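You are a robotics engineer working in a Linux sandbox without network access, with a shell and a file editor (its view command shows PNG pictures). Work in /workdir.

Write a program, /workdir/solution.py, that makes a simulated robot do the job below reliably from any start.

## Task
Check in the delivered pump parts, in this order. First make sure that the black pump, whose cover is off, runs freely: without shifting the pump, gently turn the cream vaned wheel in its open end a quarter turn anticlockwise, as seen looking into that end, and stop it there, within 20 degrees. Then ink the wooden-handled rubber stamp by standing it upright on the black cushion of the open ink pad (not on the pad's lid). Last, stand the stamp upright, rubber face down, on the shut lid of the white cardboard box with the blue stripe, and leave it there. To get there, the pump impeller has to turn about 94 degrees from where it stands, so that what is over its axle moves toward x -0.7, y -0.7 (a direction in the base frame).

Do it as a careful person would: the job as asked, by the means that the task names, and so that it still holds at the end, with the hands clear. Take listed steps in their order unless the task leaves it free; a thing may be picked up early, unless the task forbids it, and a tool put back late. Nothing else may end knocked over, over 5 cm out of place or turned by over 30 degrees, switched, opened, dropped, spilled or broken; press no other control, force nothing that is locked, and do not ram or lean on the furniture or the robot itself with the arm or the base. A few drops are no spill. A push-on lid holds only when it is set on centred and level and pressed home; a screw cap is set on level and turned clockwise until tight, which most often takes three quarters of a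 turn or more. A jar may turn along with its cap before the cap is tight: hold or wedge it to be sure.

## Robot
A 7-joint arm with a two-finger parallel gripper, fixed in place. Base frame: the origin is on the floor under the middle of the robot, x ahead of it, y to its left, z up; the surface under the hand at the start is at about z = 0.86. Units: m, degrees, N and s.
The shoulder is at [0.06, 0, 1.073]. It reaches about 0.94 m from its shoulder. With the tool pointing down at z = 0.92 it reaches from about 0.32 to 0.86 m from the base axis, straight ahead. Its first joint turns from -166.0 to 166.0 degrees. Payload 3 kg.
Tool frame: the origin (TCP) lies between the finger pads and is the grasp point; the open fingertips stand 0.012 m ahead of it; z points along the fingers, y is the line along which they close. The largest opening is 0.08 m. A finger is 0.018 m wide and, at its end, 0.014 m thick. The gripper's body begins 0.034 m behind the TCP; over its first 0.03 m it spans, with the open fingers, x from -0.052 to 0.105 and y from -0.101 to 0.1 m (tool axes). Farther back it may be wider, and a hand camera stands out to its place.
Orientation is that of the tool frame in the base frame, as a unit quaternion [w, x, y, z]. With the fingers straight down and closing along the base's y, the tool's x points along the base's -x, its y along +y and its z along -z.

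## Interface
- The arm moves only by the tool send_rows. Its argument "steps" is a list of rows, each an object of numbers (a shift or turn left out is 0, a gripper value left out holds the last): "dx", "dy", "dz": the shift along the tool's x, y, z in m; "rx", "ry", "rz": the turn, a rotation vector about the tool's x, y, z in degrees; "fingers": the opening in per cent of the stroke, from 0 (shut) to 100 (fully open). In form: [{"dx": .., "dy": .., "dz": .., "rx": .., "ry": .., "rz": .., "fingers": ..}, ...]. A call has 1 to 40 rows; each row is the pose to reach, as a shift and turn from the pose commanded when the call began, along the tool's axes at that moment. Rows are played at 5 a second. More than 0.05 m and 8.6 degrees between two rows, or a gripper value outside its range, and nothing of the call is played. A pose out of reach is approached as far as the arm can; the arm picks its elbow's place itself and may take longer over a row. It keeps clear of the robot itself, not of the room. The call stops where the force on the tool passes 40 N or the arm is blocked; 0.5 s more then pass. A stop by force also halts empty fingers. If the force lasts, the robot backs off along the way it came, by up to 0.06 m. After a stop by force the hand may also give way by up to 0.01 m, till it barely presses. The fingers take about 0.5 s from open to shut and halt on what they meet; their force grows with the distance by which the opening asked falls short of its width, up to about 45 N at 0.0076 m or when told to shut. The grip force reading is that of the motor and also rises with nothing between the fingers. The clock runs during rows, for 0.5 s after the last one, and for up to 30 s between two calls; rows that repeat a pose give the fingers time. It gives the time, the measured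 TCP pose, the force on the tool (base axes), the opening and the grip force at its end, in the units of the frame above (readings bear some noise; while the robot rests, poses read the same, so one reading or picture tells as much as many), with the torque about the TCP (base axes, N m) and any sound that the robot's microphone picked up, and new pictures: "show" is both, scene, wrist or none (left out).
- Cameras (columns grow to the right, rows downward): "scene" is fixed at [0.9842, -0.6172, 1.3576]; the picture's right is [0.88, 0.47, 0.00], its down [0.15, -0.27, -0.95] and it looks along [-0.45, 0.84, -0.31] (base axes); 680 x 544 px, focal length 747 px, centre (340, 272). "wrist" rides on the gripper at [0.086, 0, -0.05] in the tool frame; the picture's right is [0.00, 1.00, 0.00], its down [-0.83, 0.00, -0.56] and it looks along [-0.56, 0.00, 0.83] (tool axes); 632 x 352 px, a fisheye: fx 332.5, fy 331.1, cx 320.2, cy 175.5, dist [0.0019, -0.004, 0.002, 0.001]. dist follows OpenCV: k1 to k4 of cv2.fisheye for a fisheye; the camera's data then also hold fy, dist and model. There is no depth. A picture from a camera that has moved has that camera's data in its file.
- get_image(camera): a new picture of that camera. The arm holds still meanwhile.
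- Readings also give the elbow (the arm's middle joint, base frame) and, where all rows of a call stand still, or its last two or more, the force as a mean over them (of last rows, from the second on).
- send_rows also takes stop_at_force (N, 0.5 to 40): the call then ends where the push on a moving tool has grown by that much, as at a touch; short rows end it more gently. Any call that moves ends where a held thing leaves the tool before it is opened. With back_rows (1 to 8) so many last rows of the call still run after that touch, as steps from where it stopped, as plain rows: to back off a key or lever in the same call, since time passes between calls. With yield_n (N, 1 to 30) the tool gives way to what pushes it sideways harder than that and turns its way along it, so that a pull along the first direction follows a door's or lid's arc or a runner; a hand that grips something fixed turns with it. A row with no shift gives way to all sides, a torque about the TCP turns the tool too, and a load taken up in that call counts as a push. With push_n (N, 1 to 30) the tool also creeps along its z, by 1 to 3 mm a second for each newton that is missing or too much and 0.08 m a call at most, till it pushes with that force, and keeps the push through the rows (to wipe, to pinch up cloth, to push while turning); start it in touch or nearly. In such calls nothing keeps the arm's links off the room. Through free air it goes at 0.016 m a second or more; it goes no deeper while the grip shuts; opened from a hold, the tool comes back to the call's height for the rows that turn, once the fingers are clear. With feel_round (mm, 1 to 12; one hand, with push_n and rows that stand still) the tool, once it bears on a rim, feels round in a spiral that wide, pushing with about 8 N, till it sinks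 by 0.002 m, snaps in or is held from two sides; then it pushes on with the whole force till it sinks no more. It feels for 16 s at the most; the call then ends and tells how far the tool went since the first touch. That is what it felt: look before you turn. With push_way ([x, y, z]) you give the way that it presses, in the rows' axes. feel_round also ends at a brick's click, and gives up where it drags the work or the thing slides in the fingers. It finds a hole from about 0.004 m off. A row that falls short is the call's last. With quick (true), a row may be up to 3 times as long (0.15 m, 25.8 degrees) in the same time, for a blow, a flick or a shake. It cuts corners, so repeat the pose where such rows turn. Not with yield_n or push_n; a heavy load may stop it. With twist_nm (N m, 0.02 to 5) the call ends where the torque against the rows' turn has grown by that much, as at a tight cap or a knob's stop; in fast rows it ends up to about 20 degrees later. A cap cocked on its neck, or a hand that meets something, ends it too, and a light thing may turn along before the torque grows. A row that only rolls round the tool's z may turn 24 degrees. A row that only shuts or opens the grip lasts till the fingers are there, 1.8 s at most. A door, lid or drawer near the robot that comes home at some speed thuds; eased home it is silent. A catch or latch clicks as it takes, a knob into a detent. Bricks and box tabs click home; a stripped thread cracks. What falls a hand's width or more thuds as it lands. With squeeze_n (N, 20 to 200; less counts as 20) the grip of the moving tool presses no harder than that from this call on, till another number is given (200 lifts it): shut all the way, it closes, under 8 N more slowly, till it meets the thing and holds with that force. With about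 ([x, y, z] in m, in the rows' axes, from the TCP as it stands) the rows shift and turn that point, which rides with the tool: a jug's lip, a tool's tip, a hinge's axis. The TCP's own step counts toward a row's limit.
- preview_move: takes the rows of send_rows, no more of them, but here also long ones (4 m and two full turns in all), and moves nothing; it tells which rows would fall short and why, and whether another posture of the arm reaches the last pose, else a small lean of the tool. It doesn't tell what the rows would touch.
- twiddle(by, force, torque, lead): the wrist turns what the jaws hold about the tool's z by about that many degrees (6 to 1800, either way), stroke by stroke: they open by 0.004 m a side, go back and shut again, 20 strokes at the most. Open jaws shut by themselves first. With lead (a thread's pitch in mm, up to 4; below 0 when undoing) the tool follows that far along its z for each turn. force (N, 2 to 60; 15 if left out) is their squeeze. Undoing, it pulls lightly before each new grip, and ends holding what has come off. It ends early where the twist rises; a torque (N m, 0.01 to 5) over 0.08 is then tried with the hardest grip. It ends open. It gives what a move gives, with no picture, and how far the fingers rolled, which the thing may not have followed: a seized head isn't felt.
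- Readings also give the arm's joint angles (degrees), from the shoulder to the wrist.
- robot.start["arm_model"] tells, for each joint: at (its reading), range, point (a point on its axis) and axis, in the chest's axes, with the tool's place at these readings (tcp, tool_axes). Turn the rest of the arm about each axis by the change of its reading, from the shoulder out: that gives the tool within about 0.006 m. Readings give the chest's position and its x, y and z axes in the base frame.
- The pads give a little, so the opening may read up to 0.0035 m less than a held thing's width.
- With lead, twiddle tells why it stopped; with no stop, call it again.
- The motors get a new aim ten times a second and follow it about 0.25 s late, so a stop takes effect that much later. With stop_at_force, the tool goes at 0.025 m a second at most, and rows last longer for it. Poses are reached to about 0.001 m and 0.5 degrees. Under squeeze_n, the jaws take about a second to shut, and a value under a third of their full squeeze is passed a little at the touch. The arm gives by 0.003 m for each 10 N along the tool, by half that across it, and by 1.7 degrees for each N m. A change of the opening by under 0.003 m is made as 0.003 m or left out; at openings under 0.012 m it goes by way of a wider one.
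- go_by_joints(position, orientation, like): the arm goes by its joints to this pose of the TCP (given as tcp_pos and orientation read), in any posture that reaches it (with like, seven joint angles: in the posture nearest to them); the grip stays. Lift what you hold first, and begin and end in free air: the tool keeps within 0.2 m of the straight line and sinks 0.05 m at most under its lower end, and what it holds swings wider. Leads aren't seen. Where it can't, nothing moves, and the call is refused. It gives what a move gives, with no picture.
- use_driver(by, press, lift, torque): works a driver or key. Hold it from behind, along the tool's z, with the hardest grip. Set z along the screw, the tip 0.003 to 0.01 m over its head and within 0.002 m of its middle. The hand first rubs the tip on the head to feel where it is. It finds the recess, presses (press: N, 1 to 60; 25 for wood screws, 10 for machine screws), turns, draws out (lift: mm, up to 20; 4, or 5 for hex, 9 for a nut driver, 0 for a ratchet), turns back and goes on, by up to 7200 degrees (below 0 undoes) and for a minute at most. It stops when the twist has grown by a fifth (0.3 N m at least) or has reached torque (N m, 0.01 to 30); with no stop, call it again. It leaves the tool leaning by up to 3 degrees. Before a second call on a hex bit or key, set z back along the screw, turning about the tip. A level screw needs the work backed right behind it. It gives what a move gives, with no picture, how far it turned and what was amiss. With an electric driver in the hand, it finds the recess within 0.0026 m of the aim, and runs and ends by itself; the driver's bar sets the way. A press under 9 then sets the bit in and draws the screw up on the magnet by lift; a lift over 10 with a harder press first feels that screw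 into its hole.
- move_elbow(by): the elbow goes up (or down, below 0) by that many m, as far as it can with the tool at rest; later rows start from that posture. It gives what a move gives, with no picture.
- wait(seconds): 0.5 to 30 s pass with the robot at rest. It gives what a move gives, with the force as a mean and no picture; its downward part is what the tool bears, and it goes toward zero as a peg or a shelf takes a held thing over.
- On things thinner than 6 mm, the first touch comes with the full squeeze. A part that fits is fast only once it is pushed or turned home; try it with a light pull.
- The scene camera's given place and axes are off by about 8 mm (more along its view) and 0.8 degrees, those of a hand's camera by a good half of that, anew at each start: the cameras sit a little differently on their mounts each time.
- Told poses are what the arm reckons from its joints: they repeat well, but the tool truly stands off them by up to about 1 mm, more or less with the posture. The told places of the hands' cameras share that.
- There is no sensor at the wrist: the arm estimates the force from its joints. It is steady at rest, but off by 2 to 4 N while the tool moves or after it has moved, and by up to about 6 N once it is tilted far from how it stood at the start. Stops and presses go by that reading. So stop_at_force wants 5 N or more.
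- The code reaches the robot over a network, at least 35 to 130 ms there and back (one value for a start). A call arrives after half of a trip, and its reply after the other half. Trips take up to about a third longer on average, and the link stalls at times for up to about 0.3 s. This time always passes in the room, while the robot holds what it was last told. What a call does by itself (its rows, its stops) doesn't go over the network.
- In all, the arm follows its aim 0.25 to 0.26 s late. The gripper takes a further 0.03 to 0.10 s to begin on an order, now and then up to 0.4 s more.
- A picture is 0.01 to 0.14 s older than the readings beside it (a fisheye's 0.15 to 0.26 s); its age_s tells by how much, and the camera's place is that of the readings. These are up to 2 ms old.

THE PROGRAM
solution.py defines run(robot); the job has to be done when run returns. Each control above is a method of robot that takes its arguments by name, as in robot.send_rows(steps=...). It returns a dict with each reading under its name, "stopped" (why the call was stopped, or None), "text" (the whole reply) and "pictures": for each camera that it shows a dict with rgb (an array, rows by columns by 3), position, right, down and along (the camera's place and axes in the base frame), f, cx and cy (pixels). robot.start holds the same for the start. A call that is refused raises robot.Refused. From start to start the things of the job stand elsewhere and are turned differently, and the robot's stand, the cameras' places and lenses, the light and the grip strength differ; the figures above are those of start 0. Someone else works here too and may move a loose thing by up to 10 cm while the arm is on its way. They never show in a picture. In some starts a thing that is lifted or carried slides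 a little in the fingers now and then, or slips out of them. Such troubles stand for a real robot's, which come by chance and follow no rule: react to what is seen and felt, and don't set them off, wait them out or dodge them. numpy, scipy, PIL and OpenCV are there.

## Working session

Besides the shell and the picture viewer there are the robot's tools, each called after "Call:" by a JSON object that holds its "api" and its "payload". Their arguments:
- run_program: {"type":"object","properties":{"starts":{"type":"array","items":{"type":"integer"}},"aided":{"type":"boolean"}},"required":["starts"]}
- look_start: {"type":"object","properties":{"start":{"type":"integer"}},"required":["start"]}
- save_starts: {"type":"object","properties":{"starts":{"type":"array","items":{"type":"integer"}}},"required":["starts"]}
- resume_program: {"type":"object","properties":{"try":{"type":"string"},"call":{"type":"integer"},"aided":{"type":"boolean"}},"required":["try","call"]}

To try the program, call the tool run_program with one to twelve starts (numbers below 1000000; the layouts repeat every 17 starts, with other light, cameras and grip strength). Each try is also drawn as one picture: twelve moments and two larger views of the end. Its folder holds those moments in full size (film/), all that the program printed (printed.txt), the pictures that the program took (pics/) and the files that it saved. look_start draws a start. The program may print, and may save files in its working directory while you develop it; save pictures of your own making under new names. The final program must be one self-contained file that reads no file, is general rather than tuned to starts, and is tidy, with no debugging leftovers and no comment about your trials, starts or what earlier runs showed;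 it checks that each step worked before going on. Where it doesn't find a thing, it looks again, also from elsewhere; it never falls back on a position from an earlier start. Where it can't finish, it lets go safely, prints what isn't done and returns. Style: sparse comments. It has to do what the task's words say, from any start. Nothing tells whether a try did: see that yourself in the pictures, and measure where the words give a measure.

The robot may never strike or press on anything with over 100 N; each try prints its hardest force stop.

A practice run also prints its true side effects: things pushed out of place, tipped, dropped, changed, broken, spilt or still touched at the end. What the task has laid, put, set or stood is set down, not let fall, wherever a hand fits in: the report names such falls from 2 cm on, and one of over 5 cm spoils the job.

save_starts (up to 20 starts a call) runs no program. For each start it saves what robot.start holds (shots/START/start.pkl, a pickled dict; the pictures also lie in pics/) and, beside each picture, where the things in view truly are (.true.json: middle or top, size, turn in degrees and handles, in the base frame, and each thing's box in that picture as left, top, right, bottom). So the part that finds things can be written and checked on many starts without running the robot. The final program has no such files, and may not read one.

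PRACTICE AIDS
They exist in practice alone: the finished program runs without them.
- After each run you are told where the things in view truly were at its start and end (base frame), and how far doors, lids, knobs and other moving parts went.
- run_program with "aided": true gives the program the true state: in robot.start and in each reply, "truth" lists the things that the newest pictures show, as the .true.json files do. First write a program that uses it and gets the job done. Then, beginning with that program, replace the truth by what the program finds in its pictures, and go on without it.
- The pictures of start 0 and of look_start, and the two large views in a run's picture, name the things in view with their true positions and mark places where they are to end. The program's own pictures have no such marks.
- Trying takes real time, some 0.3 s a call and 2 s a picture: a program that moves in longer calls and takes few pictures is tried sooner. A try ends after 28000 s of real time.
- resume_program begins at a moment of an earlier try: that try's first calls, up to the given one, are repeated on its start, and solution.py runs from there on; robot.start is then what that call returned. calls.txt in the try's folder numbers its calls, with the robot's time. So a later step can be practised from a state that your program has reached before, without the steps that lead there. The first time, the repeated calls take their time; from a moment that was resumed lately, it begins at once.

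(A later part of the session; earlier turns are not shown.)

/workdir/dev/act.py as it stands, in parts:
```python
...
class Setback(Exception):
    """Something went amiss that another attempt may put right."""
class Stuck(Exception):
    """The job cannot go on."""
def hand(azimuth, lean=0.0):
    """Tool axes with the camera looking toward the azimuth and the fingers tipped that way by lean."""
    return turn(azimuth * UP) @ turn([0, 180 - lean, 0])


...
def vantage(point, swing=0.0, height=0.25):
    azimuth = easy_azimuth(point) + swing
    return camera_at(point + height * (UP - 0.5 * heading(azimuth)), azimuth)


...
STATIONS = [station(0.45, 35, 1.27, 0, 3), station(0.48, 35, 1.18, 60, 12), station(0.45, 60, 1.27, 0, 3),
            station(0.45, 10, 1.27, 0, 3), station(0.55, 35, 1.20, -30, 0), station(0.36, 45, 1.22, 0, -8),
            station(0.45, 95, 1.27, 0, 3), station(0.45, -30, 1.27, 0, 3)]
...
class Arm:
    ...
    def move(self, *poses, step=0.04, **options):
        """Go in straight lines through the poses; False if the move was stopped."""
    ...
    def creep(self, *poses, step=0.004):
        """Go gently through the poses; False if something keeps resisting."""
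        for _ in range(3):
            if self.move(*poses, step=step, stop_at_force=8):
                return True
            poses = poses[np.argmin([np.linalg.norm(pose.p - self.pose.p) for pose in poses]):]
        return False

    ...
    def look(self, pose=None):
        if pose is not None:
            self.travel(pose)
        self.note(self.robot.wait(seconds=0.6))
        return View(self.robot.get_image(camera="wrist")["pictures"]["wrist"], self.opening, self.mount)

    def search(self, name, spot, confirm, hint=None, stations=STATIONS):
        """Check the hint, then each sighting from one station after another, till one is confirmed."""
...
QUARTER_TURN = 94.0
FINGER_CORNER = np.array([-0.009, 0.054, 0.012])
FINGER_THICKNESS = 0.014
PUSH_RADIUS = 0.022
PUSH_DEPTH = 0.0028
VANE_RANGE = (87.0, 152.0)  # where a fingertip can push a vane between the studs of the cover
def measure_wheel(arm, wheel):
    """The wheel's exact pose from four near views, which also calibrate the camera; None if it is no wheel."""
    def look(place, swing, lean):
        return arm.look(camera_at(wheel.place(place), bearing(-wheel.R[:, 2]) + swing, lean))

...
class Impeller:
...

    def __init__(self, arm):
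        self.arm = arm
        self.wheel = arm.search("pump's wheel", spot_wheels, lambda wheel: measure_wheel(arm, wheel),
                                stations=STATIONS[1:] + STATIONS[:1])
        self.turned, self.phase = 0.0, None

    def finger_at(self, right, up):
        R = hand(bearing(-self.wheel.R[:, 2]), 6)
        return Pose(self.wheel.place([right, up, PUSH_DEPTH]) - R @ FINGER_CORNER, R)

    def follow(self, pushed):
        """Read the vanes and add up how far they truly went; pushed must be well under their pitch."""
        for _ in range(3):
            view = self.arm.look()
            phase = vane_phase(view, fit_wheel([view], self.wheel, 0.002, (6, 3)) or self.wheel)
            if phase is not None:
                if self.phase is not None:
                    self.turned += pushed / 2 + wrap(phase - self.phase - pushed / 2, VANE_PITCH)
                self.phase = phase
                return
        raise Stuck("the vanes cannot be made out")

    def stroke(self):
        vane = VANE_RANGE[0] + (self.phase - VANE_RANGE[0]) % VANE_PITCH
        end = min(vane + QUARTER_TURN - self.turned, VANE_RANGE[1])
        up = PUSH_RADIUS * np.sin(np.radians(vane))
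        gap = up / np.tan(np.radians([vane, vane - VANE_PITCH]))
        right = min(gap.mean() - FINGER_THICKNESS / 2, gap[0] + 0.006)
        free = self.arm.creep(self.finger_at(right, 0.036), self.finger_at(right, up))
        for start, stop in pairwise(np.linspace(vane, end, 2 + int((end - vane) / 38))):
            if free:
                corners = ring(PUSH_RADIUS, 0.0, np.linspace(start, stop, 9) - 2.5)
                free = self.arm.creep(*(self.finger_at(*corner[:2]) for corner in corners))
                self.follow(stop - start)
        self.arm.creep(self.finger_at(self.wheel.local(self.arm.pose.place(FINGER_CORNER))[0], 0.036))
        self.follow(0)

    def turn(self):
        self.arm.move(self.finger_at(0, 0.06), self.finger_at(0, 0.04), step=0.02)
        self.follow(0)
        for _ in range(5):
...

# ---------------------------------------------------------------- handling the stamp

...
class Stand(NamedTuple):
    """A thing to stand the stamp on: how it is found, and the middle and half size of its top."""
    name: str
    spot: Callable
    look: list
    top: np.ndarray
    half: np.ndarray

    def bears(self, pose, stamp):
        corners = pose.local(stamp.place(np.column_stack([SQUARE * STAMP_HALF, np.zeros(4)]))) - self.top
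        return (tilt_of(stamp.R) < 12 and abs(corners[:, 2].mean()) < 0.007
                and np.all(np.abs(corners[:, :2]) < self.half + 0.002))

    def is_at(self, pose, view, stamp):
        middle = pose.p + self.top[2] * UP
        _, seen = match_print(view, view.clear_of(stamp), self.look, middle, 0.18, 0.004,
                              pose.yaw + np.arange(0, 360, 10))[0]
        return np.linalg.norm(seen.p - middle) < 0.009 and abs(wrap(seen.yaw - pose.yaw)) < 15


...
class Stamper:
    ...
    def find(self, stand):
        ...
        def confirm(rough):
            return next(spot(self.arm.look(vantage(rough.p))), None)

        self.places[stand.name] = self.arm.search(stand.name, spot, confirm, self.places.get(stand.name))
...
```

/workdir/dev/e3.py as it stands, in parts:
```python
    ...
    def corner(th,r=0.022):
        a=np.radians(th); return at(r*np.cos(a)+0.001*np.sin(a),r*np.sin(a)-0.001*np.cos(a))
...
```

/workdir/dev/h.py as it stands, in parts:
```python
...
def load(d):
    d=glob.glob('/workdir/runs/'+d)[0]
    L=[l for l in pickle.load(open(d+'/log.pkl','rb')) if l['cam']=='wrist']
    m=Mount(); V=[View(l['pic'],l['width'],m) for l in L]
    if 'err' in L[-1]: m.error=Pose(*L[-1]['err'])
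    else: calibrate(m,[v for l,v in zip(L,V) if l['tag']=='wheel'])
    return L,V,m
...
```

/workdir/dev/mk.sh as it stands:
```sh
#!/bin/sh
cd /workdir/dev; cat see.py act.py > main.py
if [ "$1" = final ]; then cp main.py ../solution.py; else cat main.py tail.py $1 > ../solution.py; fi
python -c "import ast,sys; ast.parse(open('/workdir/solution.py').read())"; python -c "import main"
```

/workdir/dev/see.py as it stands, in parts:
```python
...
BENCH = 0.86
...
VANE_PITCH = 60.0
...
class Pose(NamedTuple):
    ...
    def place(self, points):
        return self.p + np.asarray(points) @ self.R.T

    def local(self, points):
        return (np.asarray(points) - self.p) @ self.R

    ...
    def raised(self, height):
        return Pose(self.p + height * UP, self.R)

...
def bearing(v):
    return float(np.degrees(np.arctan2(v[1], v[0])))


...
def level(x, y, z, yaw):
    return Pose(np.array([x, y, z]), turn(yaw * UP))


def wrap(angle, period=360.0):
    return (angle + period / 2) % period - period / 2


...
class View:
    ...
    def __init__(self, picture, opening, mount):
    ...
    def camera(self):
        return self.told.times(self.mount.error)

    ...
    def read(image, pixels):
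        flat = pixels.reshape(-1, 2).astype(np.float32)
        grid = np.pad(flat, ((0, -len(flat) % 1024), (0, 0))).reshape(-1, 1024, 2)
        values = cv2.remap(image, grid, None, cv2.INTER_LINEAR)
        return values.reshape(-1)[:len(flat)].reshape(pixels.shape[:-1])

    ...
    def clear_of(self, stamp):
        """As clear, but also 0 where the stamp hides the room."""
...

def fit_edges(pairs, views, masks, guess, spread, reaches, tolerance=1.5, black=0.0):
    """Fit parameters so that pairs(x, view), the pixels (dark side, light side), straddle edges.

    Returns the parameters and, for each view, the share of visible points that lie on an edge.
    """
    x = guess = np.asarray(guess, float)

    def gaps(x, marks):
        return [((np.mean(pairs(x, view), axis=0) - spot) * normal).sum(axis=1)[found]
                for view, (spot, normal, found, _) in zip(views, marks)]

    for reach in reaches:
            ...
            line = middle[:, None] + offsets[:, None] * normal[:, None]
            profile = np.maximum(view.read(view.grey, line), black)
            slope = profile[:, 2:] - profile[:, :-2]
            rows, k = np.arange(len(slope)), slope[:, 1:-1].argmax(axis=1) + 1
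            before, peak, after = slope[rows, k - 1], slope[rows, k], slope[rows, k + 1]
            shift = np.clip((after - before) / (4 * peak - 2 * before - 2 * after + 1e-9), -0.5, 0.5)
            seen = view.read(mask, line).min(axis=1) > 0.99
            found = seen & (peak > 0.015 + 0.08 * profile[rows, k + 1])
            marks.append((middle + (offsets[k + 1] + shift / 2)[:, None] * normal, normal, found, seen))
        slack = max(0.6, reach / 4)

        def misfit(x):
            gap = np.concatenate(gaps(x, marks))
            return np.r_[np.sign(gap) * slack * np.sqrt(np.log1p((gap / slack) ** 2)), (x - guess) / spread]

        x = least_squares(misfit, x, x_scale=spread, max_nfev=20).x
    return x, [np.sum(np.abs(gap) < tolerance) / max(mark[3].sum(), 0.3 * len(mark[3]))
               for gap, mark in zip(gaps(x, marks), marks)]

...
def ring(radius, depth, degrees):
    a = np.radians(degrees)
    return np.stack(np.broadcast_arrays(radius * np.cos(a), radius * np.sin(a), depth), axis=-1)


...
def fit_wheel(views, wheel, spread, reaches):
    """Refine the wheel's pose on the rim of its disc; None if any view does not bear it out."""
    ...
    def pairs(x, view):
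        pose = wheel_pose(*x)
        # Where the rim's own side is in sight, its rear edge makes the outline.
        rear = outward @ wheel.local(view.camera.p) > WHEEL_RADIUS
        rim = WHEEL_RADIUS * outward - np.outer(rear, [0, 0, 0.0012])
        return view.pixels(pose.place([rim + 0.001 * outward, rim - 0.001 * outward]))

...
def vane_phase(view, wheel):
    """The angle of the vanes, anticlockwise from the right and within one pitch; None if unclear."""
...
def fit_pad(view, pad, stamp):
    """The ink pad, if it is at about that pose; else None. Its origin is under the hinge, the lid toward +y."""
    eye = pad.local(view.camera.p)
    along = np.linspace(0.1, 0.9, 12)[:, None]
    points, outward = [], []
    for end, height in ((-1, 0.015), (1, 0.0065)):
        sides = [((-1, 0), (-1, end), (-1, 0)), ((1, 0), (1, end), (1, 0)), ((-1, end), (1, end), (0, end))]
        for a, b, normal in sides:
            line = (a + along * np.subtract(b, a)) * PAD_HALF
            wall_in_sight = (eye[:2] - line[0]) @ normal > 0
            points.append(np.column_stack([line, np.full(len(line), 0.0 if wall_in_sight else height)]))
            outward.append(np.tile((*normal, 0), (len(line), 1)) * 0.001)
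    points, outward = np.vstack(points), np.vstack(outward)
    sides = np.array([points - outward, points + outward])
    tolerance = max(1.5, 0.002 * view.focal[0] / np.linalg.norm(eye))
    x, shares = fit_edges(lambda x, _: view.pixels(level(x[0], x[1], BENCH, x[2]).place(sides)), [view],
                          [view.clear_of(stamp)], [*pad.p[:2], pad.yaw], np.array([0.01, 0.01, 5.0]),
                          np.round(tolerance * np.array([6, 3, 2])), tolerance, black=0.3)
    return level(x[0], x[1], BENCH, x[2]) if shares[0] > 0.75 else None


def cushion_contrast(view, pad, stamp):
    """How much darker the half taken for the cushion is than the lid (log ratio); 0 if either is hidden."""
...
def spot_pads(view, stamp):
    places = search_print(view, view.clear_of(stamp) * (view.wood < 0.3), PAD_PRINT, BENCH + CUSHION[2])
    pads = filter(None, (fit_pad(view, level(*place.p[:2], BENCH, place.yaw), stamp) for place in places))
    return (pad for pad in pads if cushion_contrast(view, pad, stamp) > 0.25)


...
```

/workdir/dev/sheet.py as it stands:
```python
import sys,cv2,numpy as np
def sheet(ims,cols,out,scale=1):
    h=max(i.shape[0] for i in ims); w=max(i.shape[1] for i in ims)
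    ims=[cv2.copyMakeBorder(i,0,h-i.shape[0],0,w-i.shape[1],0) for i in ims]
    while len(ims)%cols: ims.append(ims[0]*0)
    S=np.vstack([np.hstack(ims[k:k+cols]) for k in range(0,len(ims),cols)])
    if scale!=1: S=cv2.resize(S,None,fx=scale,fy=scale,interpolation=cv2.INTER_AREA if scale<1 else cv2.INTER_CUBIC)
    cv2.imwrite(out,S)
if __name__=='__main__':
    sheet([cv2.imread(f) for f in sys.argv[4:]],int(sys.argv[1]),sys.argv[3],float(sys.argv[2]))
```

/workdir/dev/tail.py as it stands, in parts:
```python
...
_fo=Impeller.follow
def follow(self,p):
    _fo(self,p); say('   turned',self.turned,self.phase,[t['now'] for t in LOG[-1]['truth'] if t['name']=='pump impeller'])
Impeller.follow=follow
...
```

```bash
cd /workdir/dev && ls -la /tmp/padc.pkl && grep -n "pad_edges = " -A3 see.py && grep -n "max(shares)" see.py && cat > t4.py <<'E'
from h import *
C=pickle.load(open('/tmp/padc.pkl','rb'))
fe=main.fit_edges; rec=[]
def spy(*a,**k):
    r=fe(*a,**k); rec.append(r); return r
main.fit_edges=spy
good=[];bad=[];flip=[]
for d,k,tag,v,st,tp,pl in C:
    for p in pl:
        main.fit_pad(v,level(*p.p[:2],BENCH,p.yaw),st); x,sh=rec[-1]; f=level(x[0],x[1],BENCH,x[2])
        c=cushion_contrast(v,f,st); e=tp.local(f.p)*1e3; a=wrap(f.yaw-tp.yaw)
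        row=(round(float(sh[0]),2),round(c,2),d,k,tag[:8],np.round(e[:2],1).tolist(),round(a,1),round(float(v.camera.p[2]),2))
        (good if np.linalg.norm(e)<15 and abs(a)<15 else flip if np.linalg.norm(e)<15 and abs(a)>165 else bad).append(row)
print(len(good),len(flip),len(bad))
print('good, worst share'); [print(r) for r in sorted(good)[:14]]
print('good, worst err'); [print(r) for r in sorted(good,key=lambda r:-np.hypot(*r[5]))[:8]]
print('good, worst contrast'); [print(r) for r in sorted(good,key=lambda r:r[1])[:5]]
print('flip'); [print(r) for r in sorted(flip,key=lambda r:-r[1])[:4]]
print('bad'); [print(r) for r in sorted([r for r in bad if r[1]>0.25],reverse=True)[:10]]
E
time python t4.py
```

```text
-rw-r--r-- 1 agent agent 1358241838 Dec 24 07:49 /tmp/padc.pkl
231:    pad_edges = [((0.0088, 0.0088, -0.0045), (0.0088, 0.0088, 0.0070), (0, 1, 0), 10),
232-                 ((0.0088, 0.0000, 0.0090), (0.0088, 0.0072, 0.0090), (0, 0, 1), 8)]
233-    points = np.vstack([np.linspace(a, b, n) for a, b, _, n in pad_edges]) + [0, 0.04, 0]
234-    outward = np.vstack([np.tile(way, (n, 1)) for _, _, way, n in pad_edges]) * 0.0009
248:    if max(shares) < 0.7:
131 119 622
good, worst share
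(0.51, 0.75, '011_start12', 17, 'confirm', [-1.4, 0.3], 0.2, 1.11)
(0.67, 0.75, '011_start12', 20, 'confirm', [-2.0, 0.2], -1.0, 1.11)
(0.77, 0.99, '011_start12', 28, 'confirm', [-1.3, 0.2], -2.3, 1.11)
(0.79, 0.75, '011_start12', 22, 'confirm', [2.4, 0.3], 0.3, 1.11)
(0.82, 0.94, '011_start12', 29, 'measure_', [2.0, -0.3], -0.2, 1.13)
(0.85, 0.43, '004_start5', 1, 'survey', [3.5, -2.6], -0.5, 1.25)
(0.89, 0.96, '011_start12', 26, 'measure_', [2.0, -0.3], 0.0, 1.13)
(0.9, 0.46, '004_start3', 1, 'survey', [0.8, -0.1], 0.5, 1.25)
(0.9, 0.6, '011_start12', 19, '<genexpr', [3.4, 1.0], 0.5, 1.31)
(0.9, 0.71, '011_start12', 16, '<genexpr', [2.4, 0.2], 0.3, 1.31)
(0.92, 0.7, '011_start12', 13, '<genexpr', [2.5, 0.0], 0.3, 1.31)
(0.94, 0.64, '007_start6', 23, 'confirm', [-1.7, 0.9], -0.5, 1.11)
(0.94, 0.71, '011_start12', 11, '<genexpr', [2.6, 0.5], 0.4, 1.32)
(0.94, 0.99, '011_start8', 21, 'measure_', [0.4, 0.3], 0.1, 1.13)
good, worst err
(0.85, 0.43, '004_start5', 1, 'survey', [3.5, -2.6], -0.5, 1.25)
(1.0, 0.21, '004_start0', 1, 'survey', [-0.8, 4.2], 0.2, 1.26)
(1.0, 0.63, '004_start6', 1, 'survey', [-1.2, 4.1], 0.3, 1.25)
(1.0, 0.77, '007_start6', 44, '<genexpr', [-0.5, 4.2], 0.1, 1.31)
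(1.0, 0.78, '007_start6', 29, '<genexpr', [-1.2, 4.0], 0.1, 1.31)
(0.9, 0.6, '011_start12', 19, '<genexpr', [3.4, 1.0], 0.5, 1.31)
(1.0, 0.77, '011_start7', 16, '<genexpr', [3.2, -0.3], -0.1, 1.32)
(1.0, 0.63, '004_start5', 0, 'survey', [1.5, -2.8], -0.5, 1.25)
good, worst contrast
(1.0, 0.0, '007_start6', 15, 'measure_', [-0.9, -0.3], -0.3, 1.12)
(1.0, 0.0, '010_start6', 15, 'measure_', [-1.0, -0.3], -0.4, 1.12)
(1.0, 0.0, '011_start12', 14, 'measure_', [2.0, -0.5], 0.1, 1.12)
(1.0, 0.19, '011_start11', 15, 'measure_', [1.5, 0.1], 0.2, 1.12)
(1.0, 0.21, '004_start0', 1, 'survey', [-0.8, 4.2], 0.2, 1.26)
flip
(0.73, 0.0, '007_start6', 15, 'measure_', [-0.8, -3.5], 179.9, 1.12)
(0.75, 0.0, '010_start6', 15, 'measure_', [-0.9, -3.5], 180.0, 1.12)
(0.55, -0.2, '011_start11', 15, 'measure_', [0.2, -0.2], -179.6, 1.12)
(0.54, -0.21, '004_start0', 1, 'survey', [-0.4, 3.3], 180.0, 1.26)
bad
(0.76, 0.63, '011_start12', 27, 'measure_', [-213.1, 99.8], -177.7, 1.12)
(0.73, 0.72, '011_start12', 30, 'measure_', [-213.2, 100.2], -177.7, 1.12)
(0.59, 0.47, '011_start9', 24, 'measure_', [-421.3, -8.8], -116.0, 1.13)
(0.54, 0.31, '011_start11', 0, '<genexpr', [-15.8, -18.5], 91.7, 1.21)
(0.53, 0.54, '011_start7', 13, '<genexpr', [21.3, -17.9], -91.0, 1.32)
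(0.53, 0.54, '011_start7', 11, '<genexpr', [21.1, -17.7], -90.9, 1.32)
(0.53, 0.47, '011_start9', 21, 'measure_', [-430.0, -1.5], -115.7, 1.13)
(0.53, 0.45, '011_start7', 26, 'confirm', [-227.5, -420.4], 161.5, 1.17)
(0.53, 0.39, '011_start10', 21, 'measure_', [-376.6, 138.2], 47.4, 1.13)
(0.53, 0.38, '004_start3', 10, 'box', [398.5, 45.3], -143.9, 1.12)
real	0m42.221s
user	0m37.967s
sys	0m3.857s
```

```bash
cd /workdir/dev && cp see.py see_old.py && python - <<'E'
s=open('see.py').read()
s=s.replace('''        return [((np.mean(pairs(x, view), axis=0) - spot) * normal).sum(axis=1)[found]
                for view, (spot, normal, found, _) in zip(views, marks)]
''','''        return [((np.mean(pairs(x, view), axis=0) - spot) * normal).sum(axis=1)[found]
                for view, (spot, normal, found, *_) in zip(views, marks)]
''')
s=s.replace('''normal, normal, found, seen))
        slack = max(0.6, reach / 4)
''','''normal, normal, found, seen, peak[found]))
        slack = max(0.6, reach / 4)
        # Sharp edges outweigh those of shadows.
        weight = np.minimum(np.concatenate([mark[4] for mark in marks]) / sharp, 1)
''')
s=s.replace("np.sign(gap) * slack *","weight * np.sign(gap) * slack *")
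s=s.replace("tolerance=1.5, black=0.0):","tolerance=1.5, black=0.0, sharp=0.01):")
s=s.replace("tolerance, black=0.3)","tolerance, black=0.3, sharp=0.3)")
open('see.py','w').write(s)
E
./mk.sh; python t4.py
```

```text
131 119 622
good, worst share
(0.79, 0.99, '011_start12', 28, 'confirm', [2.8, 0.3], -0.1, 1.11)
(0.81, 0.94, '011_start12', 29, 'measure_', [2.2, -0.2], -0.1, 1.13)
(0.82, 0.74, '011_start12', 20, 'confirm', [2.7, 0.2], -0.1, 1.11)
(0.83, 0.74, '011_start12', 17, 'confirm', [2.6, 0.1], -0.1, 1.11)
(0.86, 0.43, '004_start5', 1, 'survey', [4.2, -1.5], -1.1, 1.25)
(0.86, 0.75, '011_start12', 22, 'confirm', [2.6, 0.3], -0.1, 1.11)
(0.9, 0.46, '004_start3', 1, 'survey', [1.0, 0.2], 0.5, 1.25)
(0.9, 0.6, '011_start12', 19, '<genexpr', [3.5, 1.2], 0.1, 1.31)
(0.91, 0.4, '011_start9', 14, 'measure_', [2.6, 2.9], -1.0, 1.12)
(0.92, 0.7, '011_start12', 13, '<genexpr', [2.6, 0.1], 0.2, 1.31)
(0.92, 0.72, '011_start12', 16, '<genexpr', [2.5, 0.3], 0.2, 1.31)
(0.93, 0.71, '011_start12', 11, '<genexpr', [2.7, 0.5], 0.2, 1.32)
(0.93, 0.96, '011_start12', 26, 'measure_', [2.1, -0.4], -0.1, 1.13)
(0.94, 0.71, '007_start6', 31, '<genexpr', [0.4, 2.1], 0.2, 1.32)
good, worst err
(0.96, 0.21, '004_start0', 1, 'survey', [-3.1, 6.9], 0.7, 1.26)
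(1.0, 0.63, '004_start6', 1, 'survey', [-1.6, 4.5], 0.5, 1.25)
(1.0, 0.77, '007_start6', 44, '<genexpr', [-0.5, 4.5], 0.4, 1.31)
(0.86, 0.43, '004_start5', 1, 'survey', [4.2, -1.5], -1.1, 1.25)
(1.0, 0.78, '007_start6', 29, '<genexpr', [-1.2, 4.2], 0.4, 1.31)
(0.91, 0.4, '011_start9', 14, 'measure_', [2.6, 2.9], -1.0, 1.12)
(0.9, 0.6, '011_start12', 19, '<genexpr', [3.5, 1.2], 0.1, 1.31)
(1.0, 0.63, '004_start5', 0, 'survey', [1.4, -3.1], -0.6, 1.25)
good, worst contrast
(1.0, 0.0, '007_start6', 15, 'measure_', [-1.0, -0.3], -0.2, 1.12)
(1.0, 0.0, '010_start6', 15, 'measure_', [-1.1, -0.3], -0.3, 1.12)
(1.0, 0.0, '011_start12', 14, 'measure_', [2.1, -0.5], -0.1, 1.12)
(1.0, 0.18, '011_start11', 15, 'measure_', [1.5, 0.2], 0.1, 1.12)
(0.96, 0.21, '004_start0', 1, 'survey', [-3.1, 6.9], 0.7, 1.26)
flip
(0.62, 0.0, '007_start6', 15, 'measure_', [2.5, -3.6], 180.0, 1.12)
(0.62, 0.0, '010_start6', 15, 'measure_', [2.4, -3.5], 180.0, 1.12)
(0.49, -0.21, '004_start0', 1, 'survey', [-4.6, -0.1], 175.5, 1.26)
(0.53, -0.21, '011_start11', 15, 'measure_', [0.4, -10.4], -179.4, 1.12)
bad
(0.76, 0.62, '011_start12', 27, 'measure_', [-213.1, 99.8], -177.6, 1.12)
(0.73, 0.72, '011_start12', 30, 'measure_', [-213.2, 100.2], -177.6, 1.12)
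(0.56, 0.52, '011_start9', 21, 'measure_', [-423.7, -5.0], -115.6, 1.13)
(0.55, 0.36, '011_start12', 19, '<genexpr', [-15.1, -19.9], 94.5, 1.31)
(0.55, 0.36, '004_start3', 10, 'box', [397.9, 45.9], -143.6, 1.12)
(0.54, 0.29, '011_start11', 0, '<genexpr', [-15.9, -18.8], 92.1, 1.21)
(0.53, 0.53, '011_start7', 16, '<genexpr', [21.6, -18.5], -91.7, 1.32)
(0.53, 0.52, '011_start7', 13, '<genexpr', [21.5, -18.4], -91.7, 1.32)
(0.53, 0.51, '011_start7', 11, '<genexpr', [21.4, -18.2], -91.5, 1.32)
(0.51, 0.26, '004_start5', 1, 'survey', [-64.6, 373.5], -35.3, 1.25)
```

```bash
cd /workdir/dev && rm -f /tmp/padc.pkl && python - <<'E'
s=open('see.py').read()
s=s.replace("if shares[0] > 0.75 else None","if shares[0] > 0.68 else None")
s=s.replace("cushion_contrast(view, pad, stamp) > 0.25","cushion_contrast(view, pad, stamp) > 0.2")
open('see.py','w').write(s)
s=open('act.py').read()
a=s.index('    def __init__(self, arm):\n        self.arm = arm\n        self.wheel'); b=s.index('# ---------------------------------------------------------------- handling')
s=s[:a]+'''    def __init__(self, arm):
        self.arm, self.wheel, self.phase = arm, None, None
        self.turned = 0.0
        self.pushed = 0.0  # since the vanes were last read; kept well under their pitch

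    def finger_at(self, right, up):
        R = hand(bearing(-self.wheel.R[:, 2]), 6)
        return Pose(self.wheel.place([right, up, PUSH_DEPTH]) - R @ FINGER_CORNER, R)

    def follow(self):
        """Check that the pump is in its place, read the vanes and add up how far they truly went."""
        for _ in range(2):
            view = self.arm.look()
            wheel = fit_wheel([view], self.wheel, 0.002, (6, 3))
            phase = wheel and vane_phase(view, wheel)
            if phase is not None and np.linalg.norm(wheel.p - self.wheel.p) < 0.003:
                if self.phase is not None:
                    self.turned += self.pushed / 2 + wrap(phase - self.phase - self.pushed / 2, VANE_PITCH)
                self.phase, self.pushed = phase, 0.0
                return
        raise Setback("the wheel is not where it was")

    def stroke(self):
        vane = VANE_RANGE[0] + (self.phase - VANE_RANGE[0]) % VANE_PITCH
        end = min(vane + QUARTER_TURN - self.turned, VANE_RANGE[1])
        up = PUSH_RADIUS * np.sin(np.radians(vane))
        gap = up / np.tan(np.radians([vane, vane - VANE_PITCH]))
        right = min(gap.mean() - FINGER_THICKNESS / 2, gap[0] + 0.006)
        if not self.arm.creep(self.finger_at(right, 0.036), self.finger_at(right, up)):
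            raise Setback("the finger does not get between the vanes")
        for start, stop in pairwise(np.linspace(vane, end, 2 + int((end - vane) / 38))):
            corners = ring(PUSH_RADIUS, 0.0, np.linspace(start, stop, 9) - 2.5)
            self.pushed = stop - start
            if not self.arm.creep(*(self.finger_at(*corner[:2]) for corner in corners)):
                raise Setback("the wheel resists")
            self.follow()
        self.arm.creep(self.finger_at(corners[-1, 0], 0.036))
        self.follow()

    def push_round(self):
        self.wheel = self.arm.search("pump's wheel", spot_wheels, lambda wheel: measure_wheel(self.arm, wheel),
                                     self.wheel, STATIONS[1:] + STATIONS[:1])
        self.arm.move(self.finger_at(0, 0.075), step=0.02)
        self.follow()
        self.arm.creep(self.finger_at(0, 0.04))
        self.follow()
        for _ in range(4):
            if self.turned < QUARTER_TURN - 10:
                self.stroke()

    def turn(self):
        for _ in range(4):
            try:
                self.push_round()
            except Setback as setback:
                print(f"Trying again: {setback}.")
            self.arm.creep(self.arm.pose.raised(0.02))
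            self.arm.move(self.arm.pose.raised(0.06), step=0.02)
            if self.turned >= QUARTER_TURN - 10:
                break
        if not 75 < self.turned < 108:
            raise Stuck(f"the wheel has turned by {self.turned:.0f} degrees")
        print(f"The wheel runs freely and has turned by {self.turned:.0f} degrees.")


'''+s[b:]
s=s.replace('''            return next(spot(self.arm.look(vantage(rough.p))), None)
''','''            return next((pose for swing in (0, 50) for pose in spot(self.arm.look(vantage(rough.p, swing)))), None)
''')
s=s.replace("    look: list\n","    patches: list\n").replace("view.clear_of(stamp), self.look,","view.clear_of(stamp), self.patches,")
open('act.py','w').write(s)
t=open('tail.py').read()
t=t.replace("def follow(self,p):\n    _fo(self,p);","def follow(self):\n    _fo(self);")
open('tail.py','w').write(t)
E
./mk.sh; python - <<'E'
import pickle
s=pickle.load(open('/workdir/shots/0/start.pkl','rb'))
print(s['arm_model'])
E
```

```text
{'at': [43.97, -25.64, 0.98, 138.94, 0.45, 66.72, 44.6], 'range': [[-164.0, 164.0], [-99.0, 99.0], [-164.0, 164.0], [6.0, 174.0], [-164.0, 164.0], [-33.0, 179.0], [-209.0, 119.0]], 'point': [[0.06, 0.0, 0.0], [0.06, 0.0, 0.0], [-0.0384, -0.0949, 0.2849], [0.0141, -0.0423, 0.3206], [0.2877, 0.2291, 0.2445], [0.2877, 0.2291, 0.2445], [0.3503, 0.2909, 0.1374]], 'axis': [[0.0, 0.0, 1.0], [-0.6942, 0.7198, 0.0], [-0.3114, -0.3004, 0.9015], [-0.7052, 0.709, -0.0074], [0.6532, 0.6456, -0.3955], [-0.703, 0.7112, -0.0001], [-0.0002, -0.0003, -1.0]], 'slides': [False, False, False, False, False, False, False], 'tcp': [0.3503, 0.2909, 0.0374], 'tool_axes': [[-1.0, -0.0012, 0.0002], [-0.0012, 1.0, -0.0003], [-0.0002, -0.0003, -1.0]]}
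```

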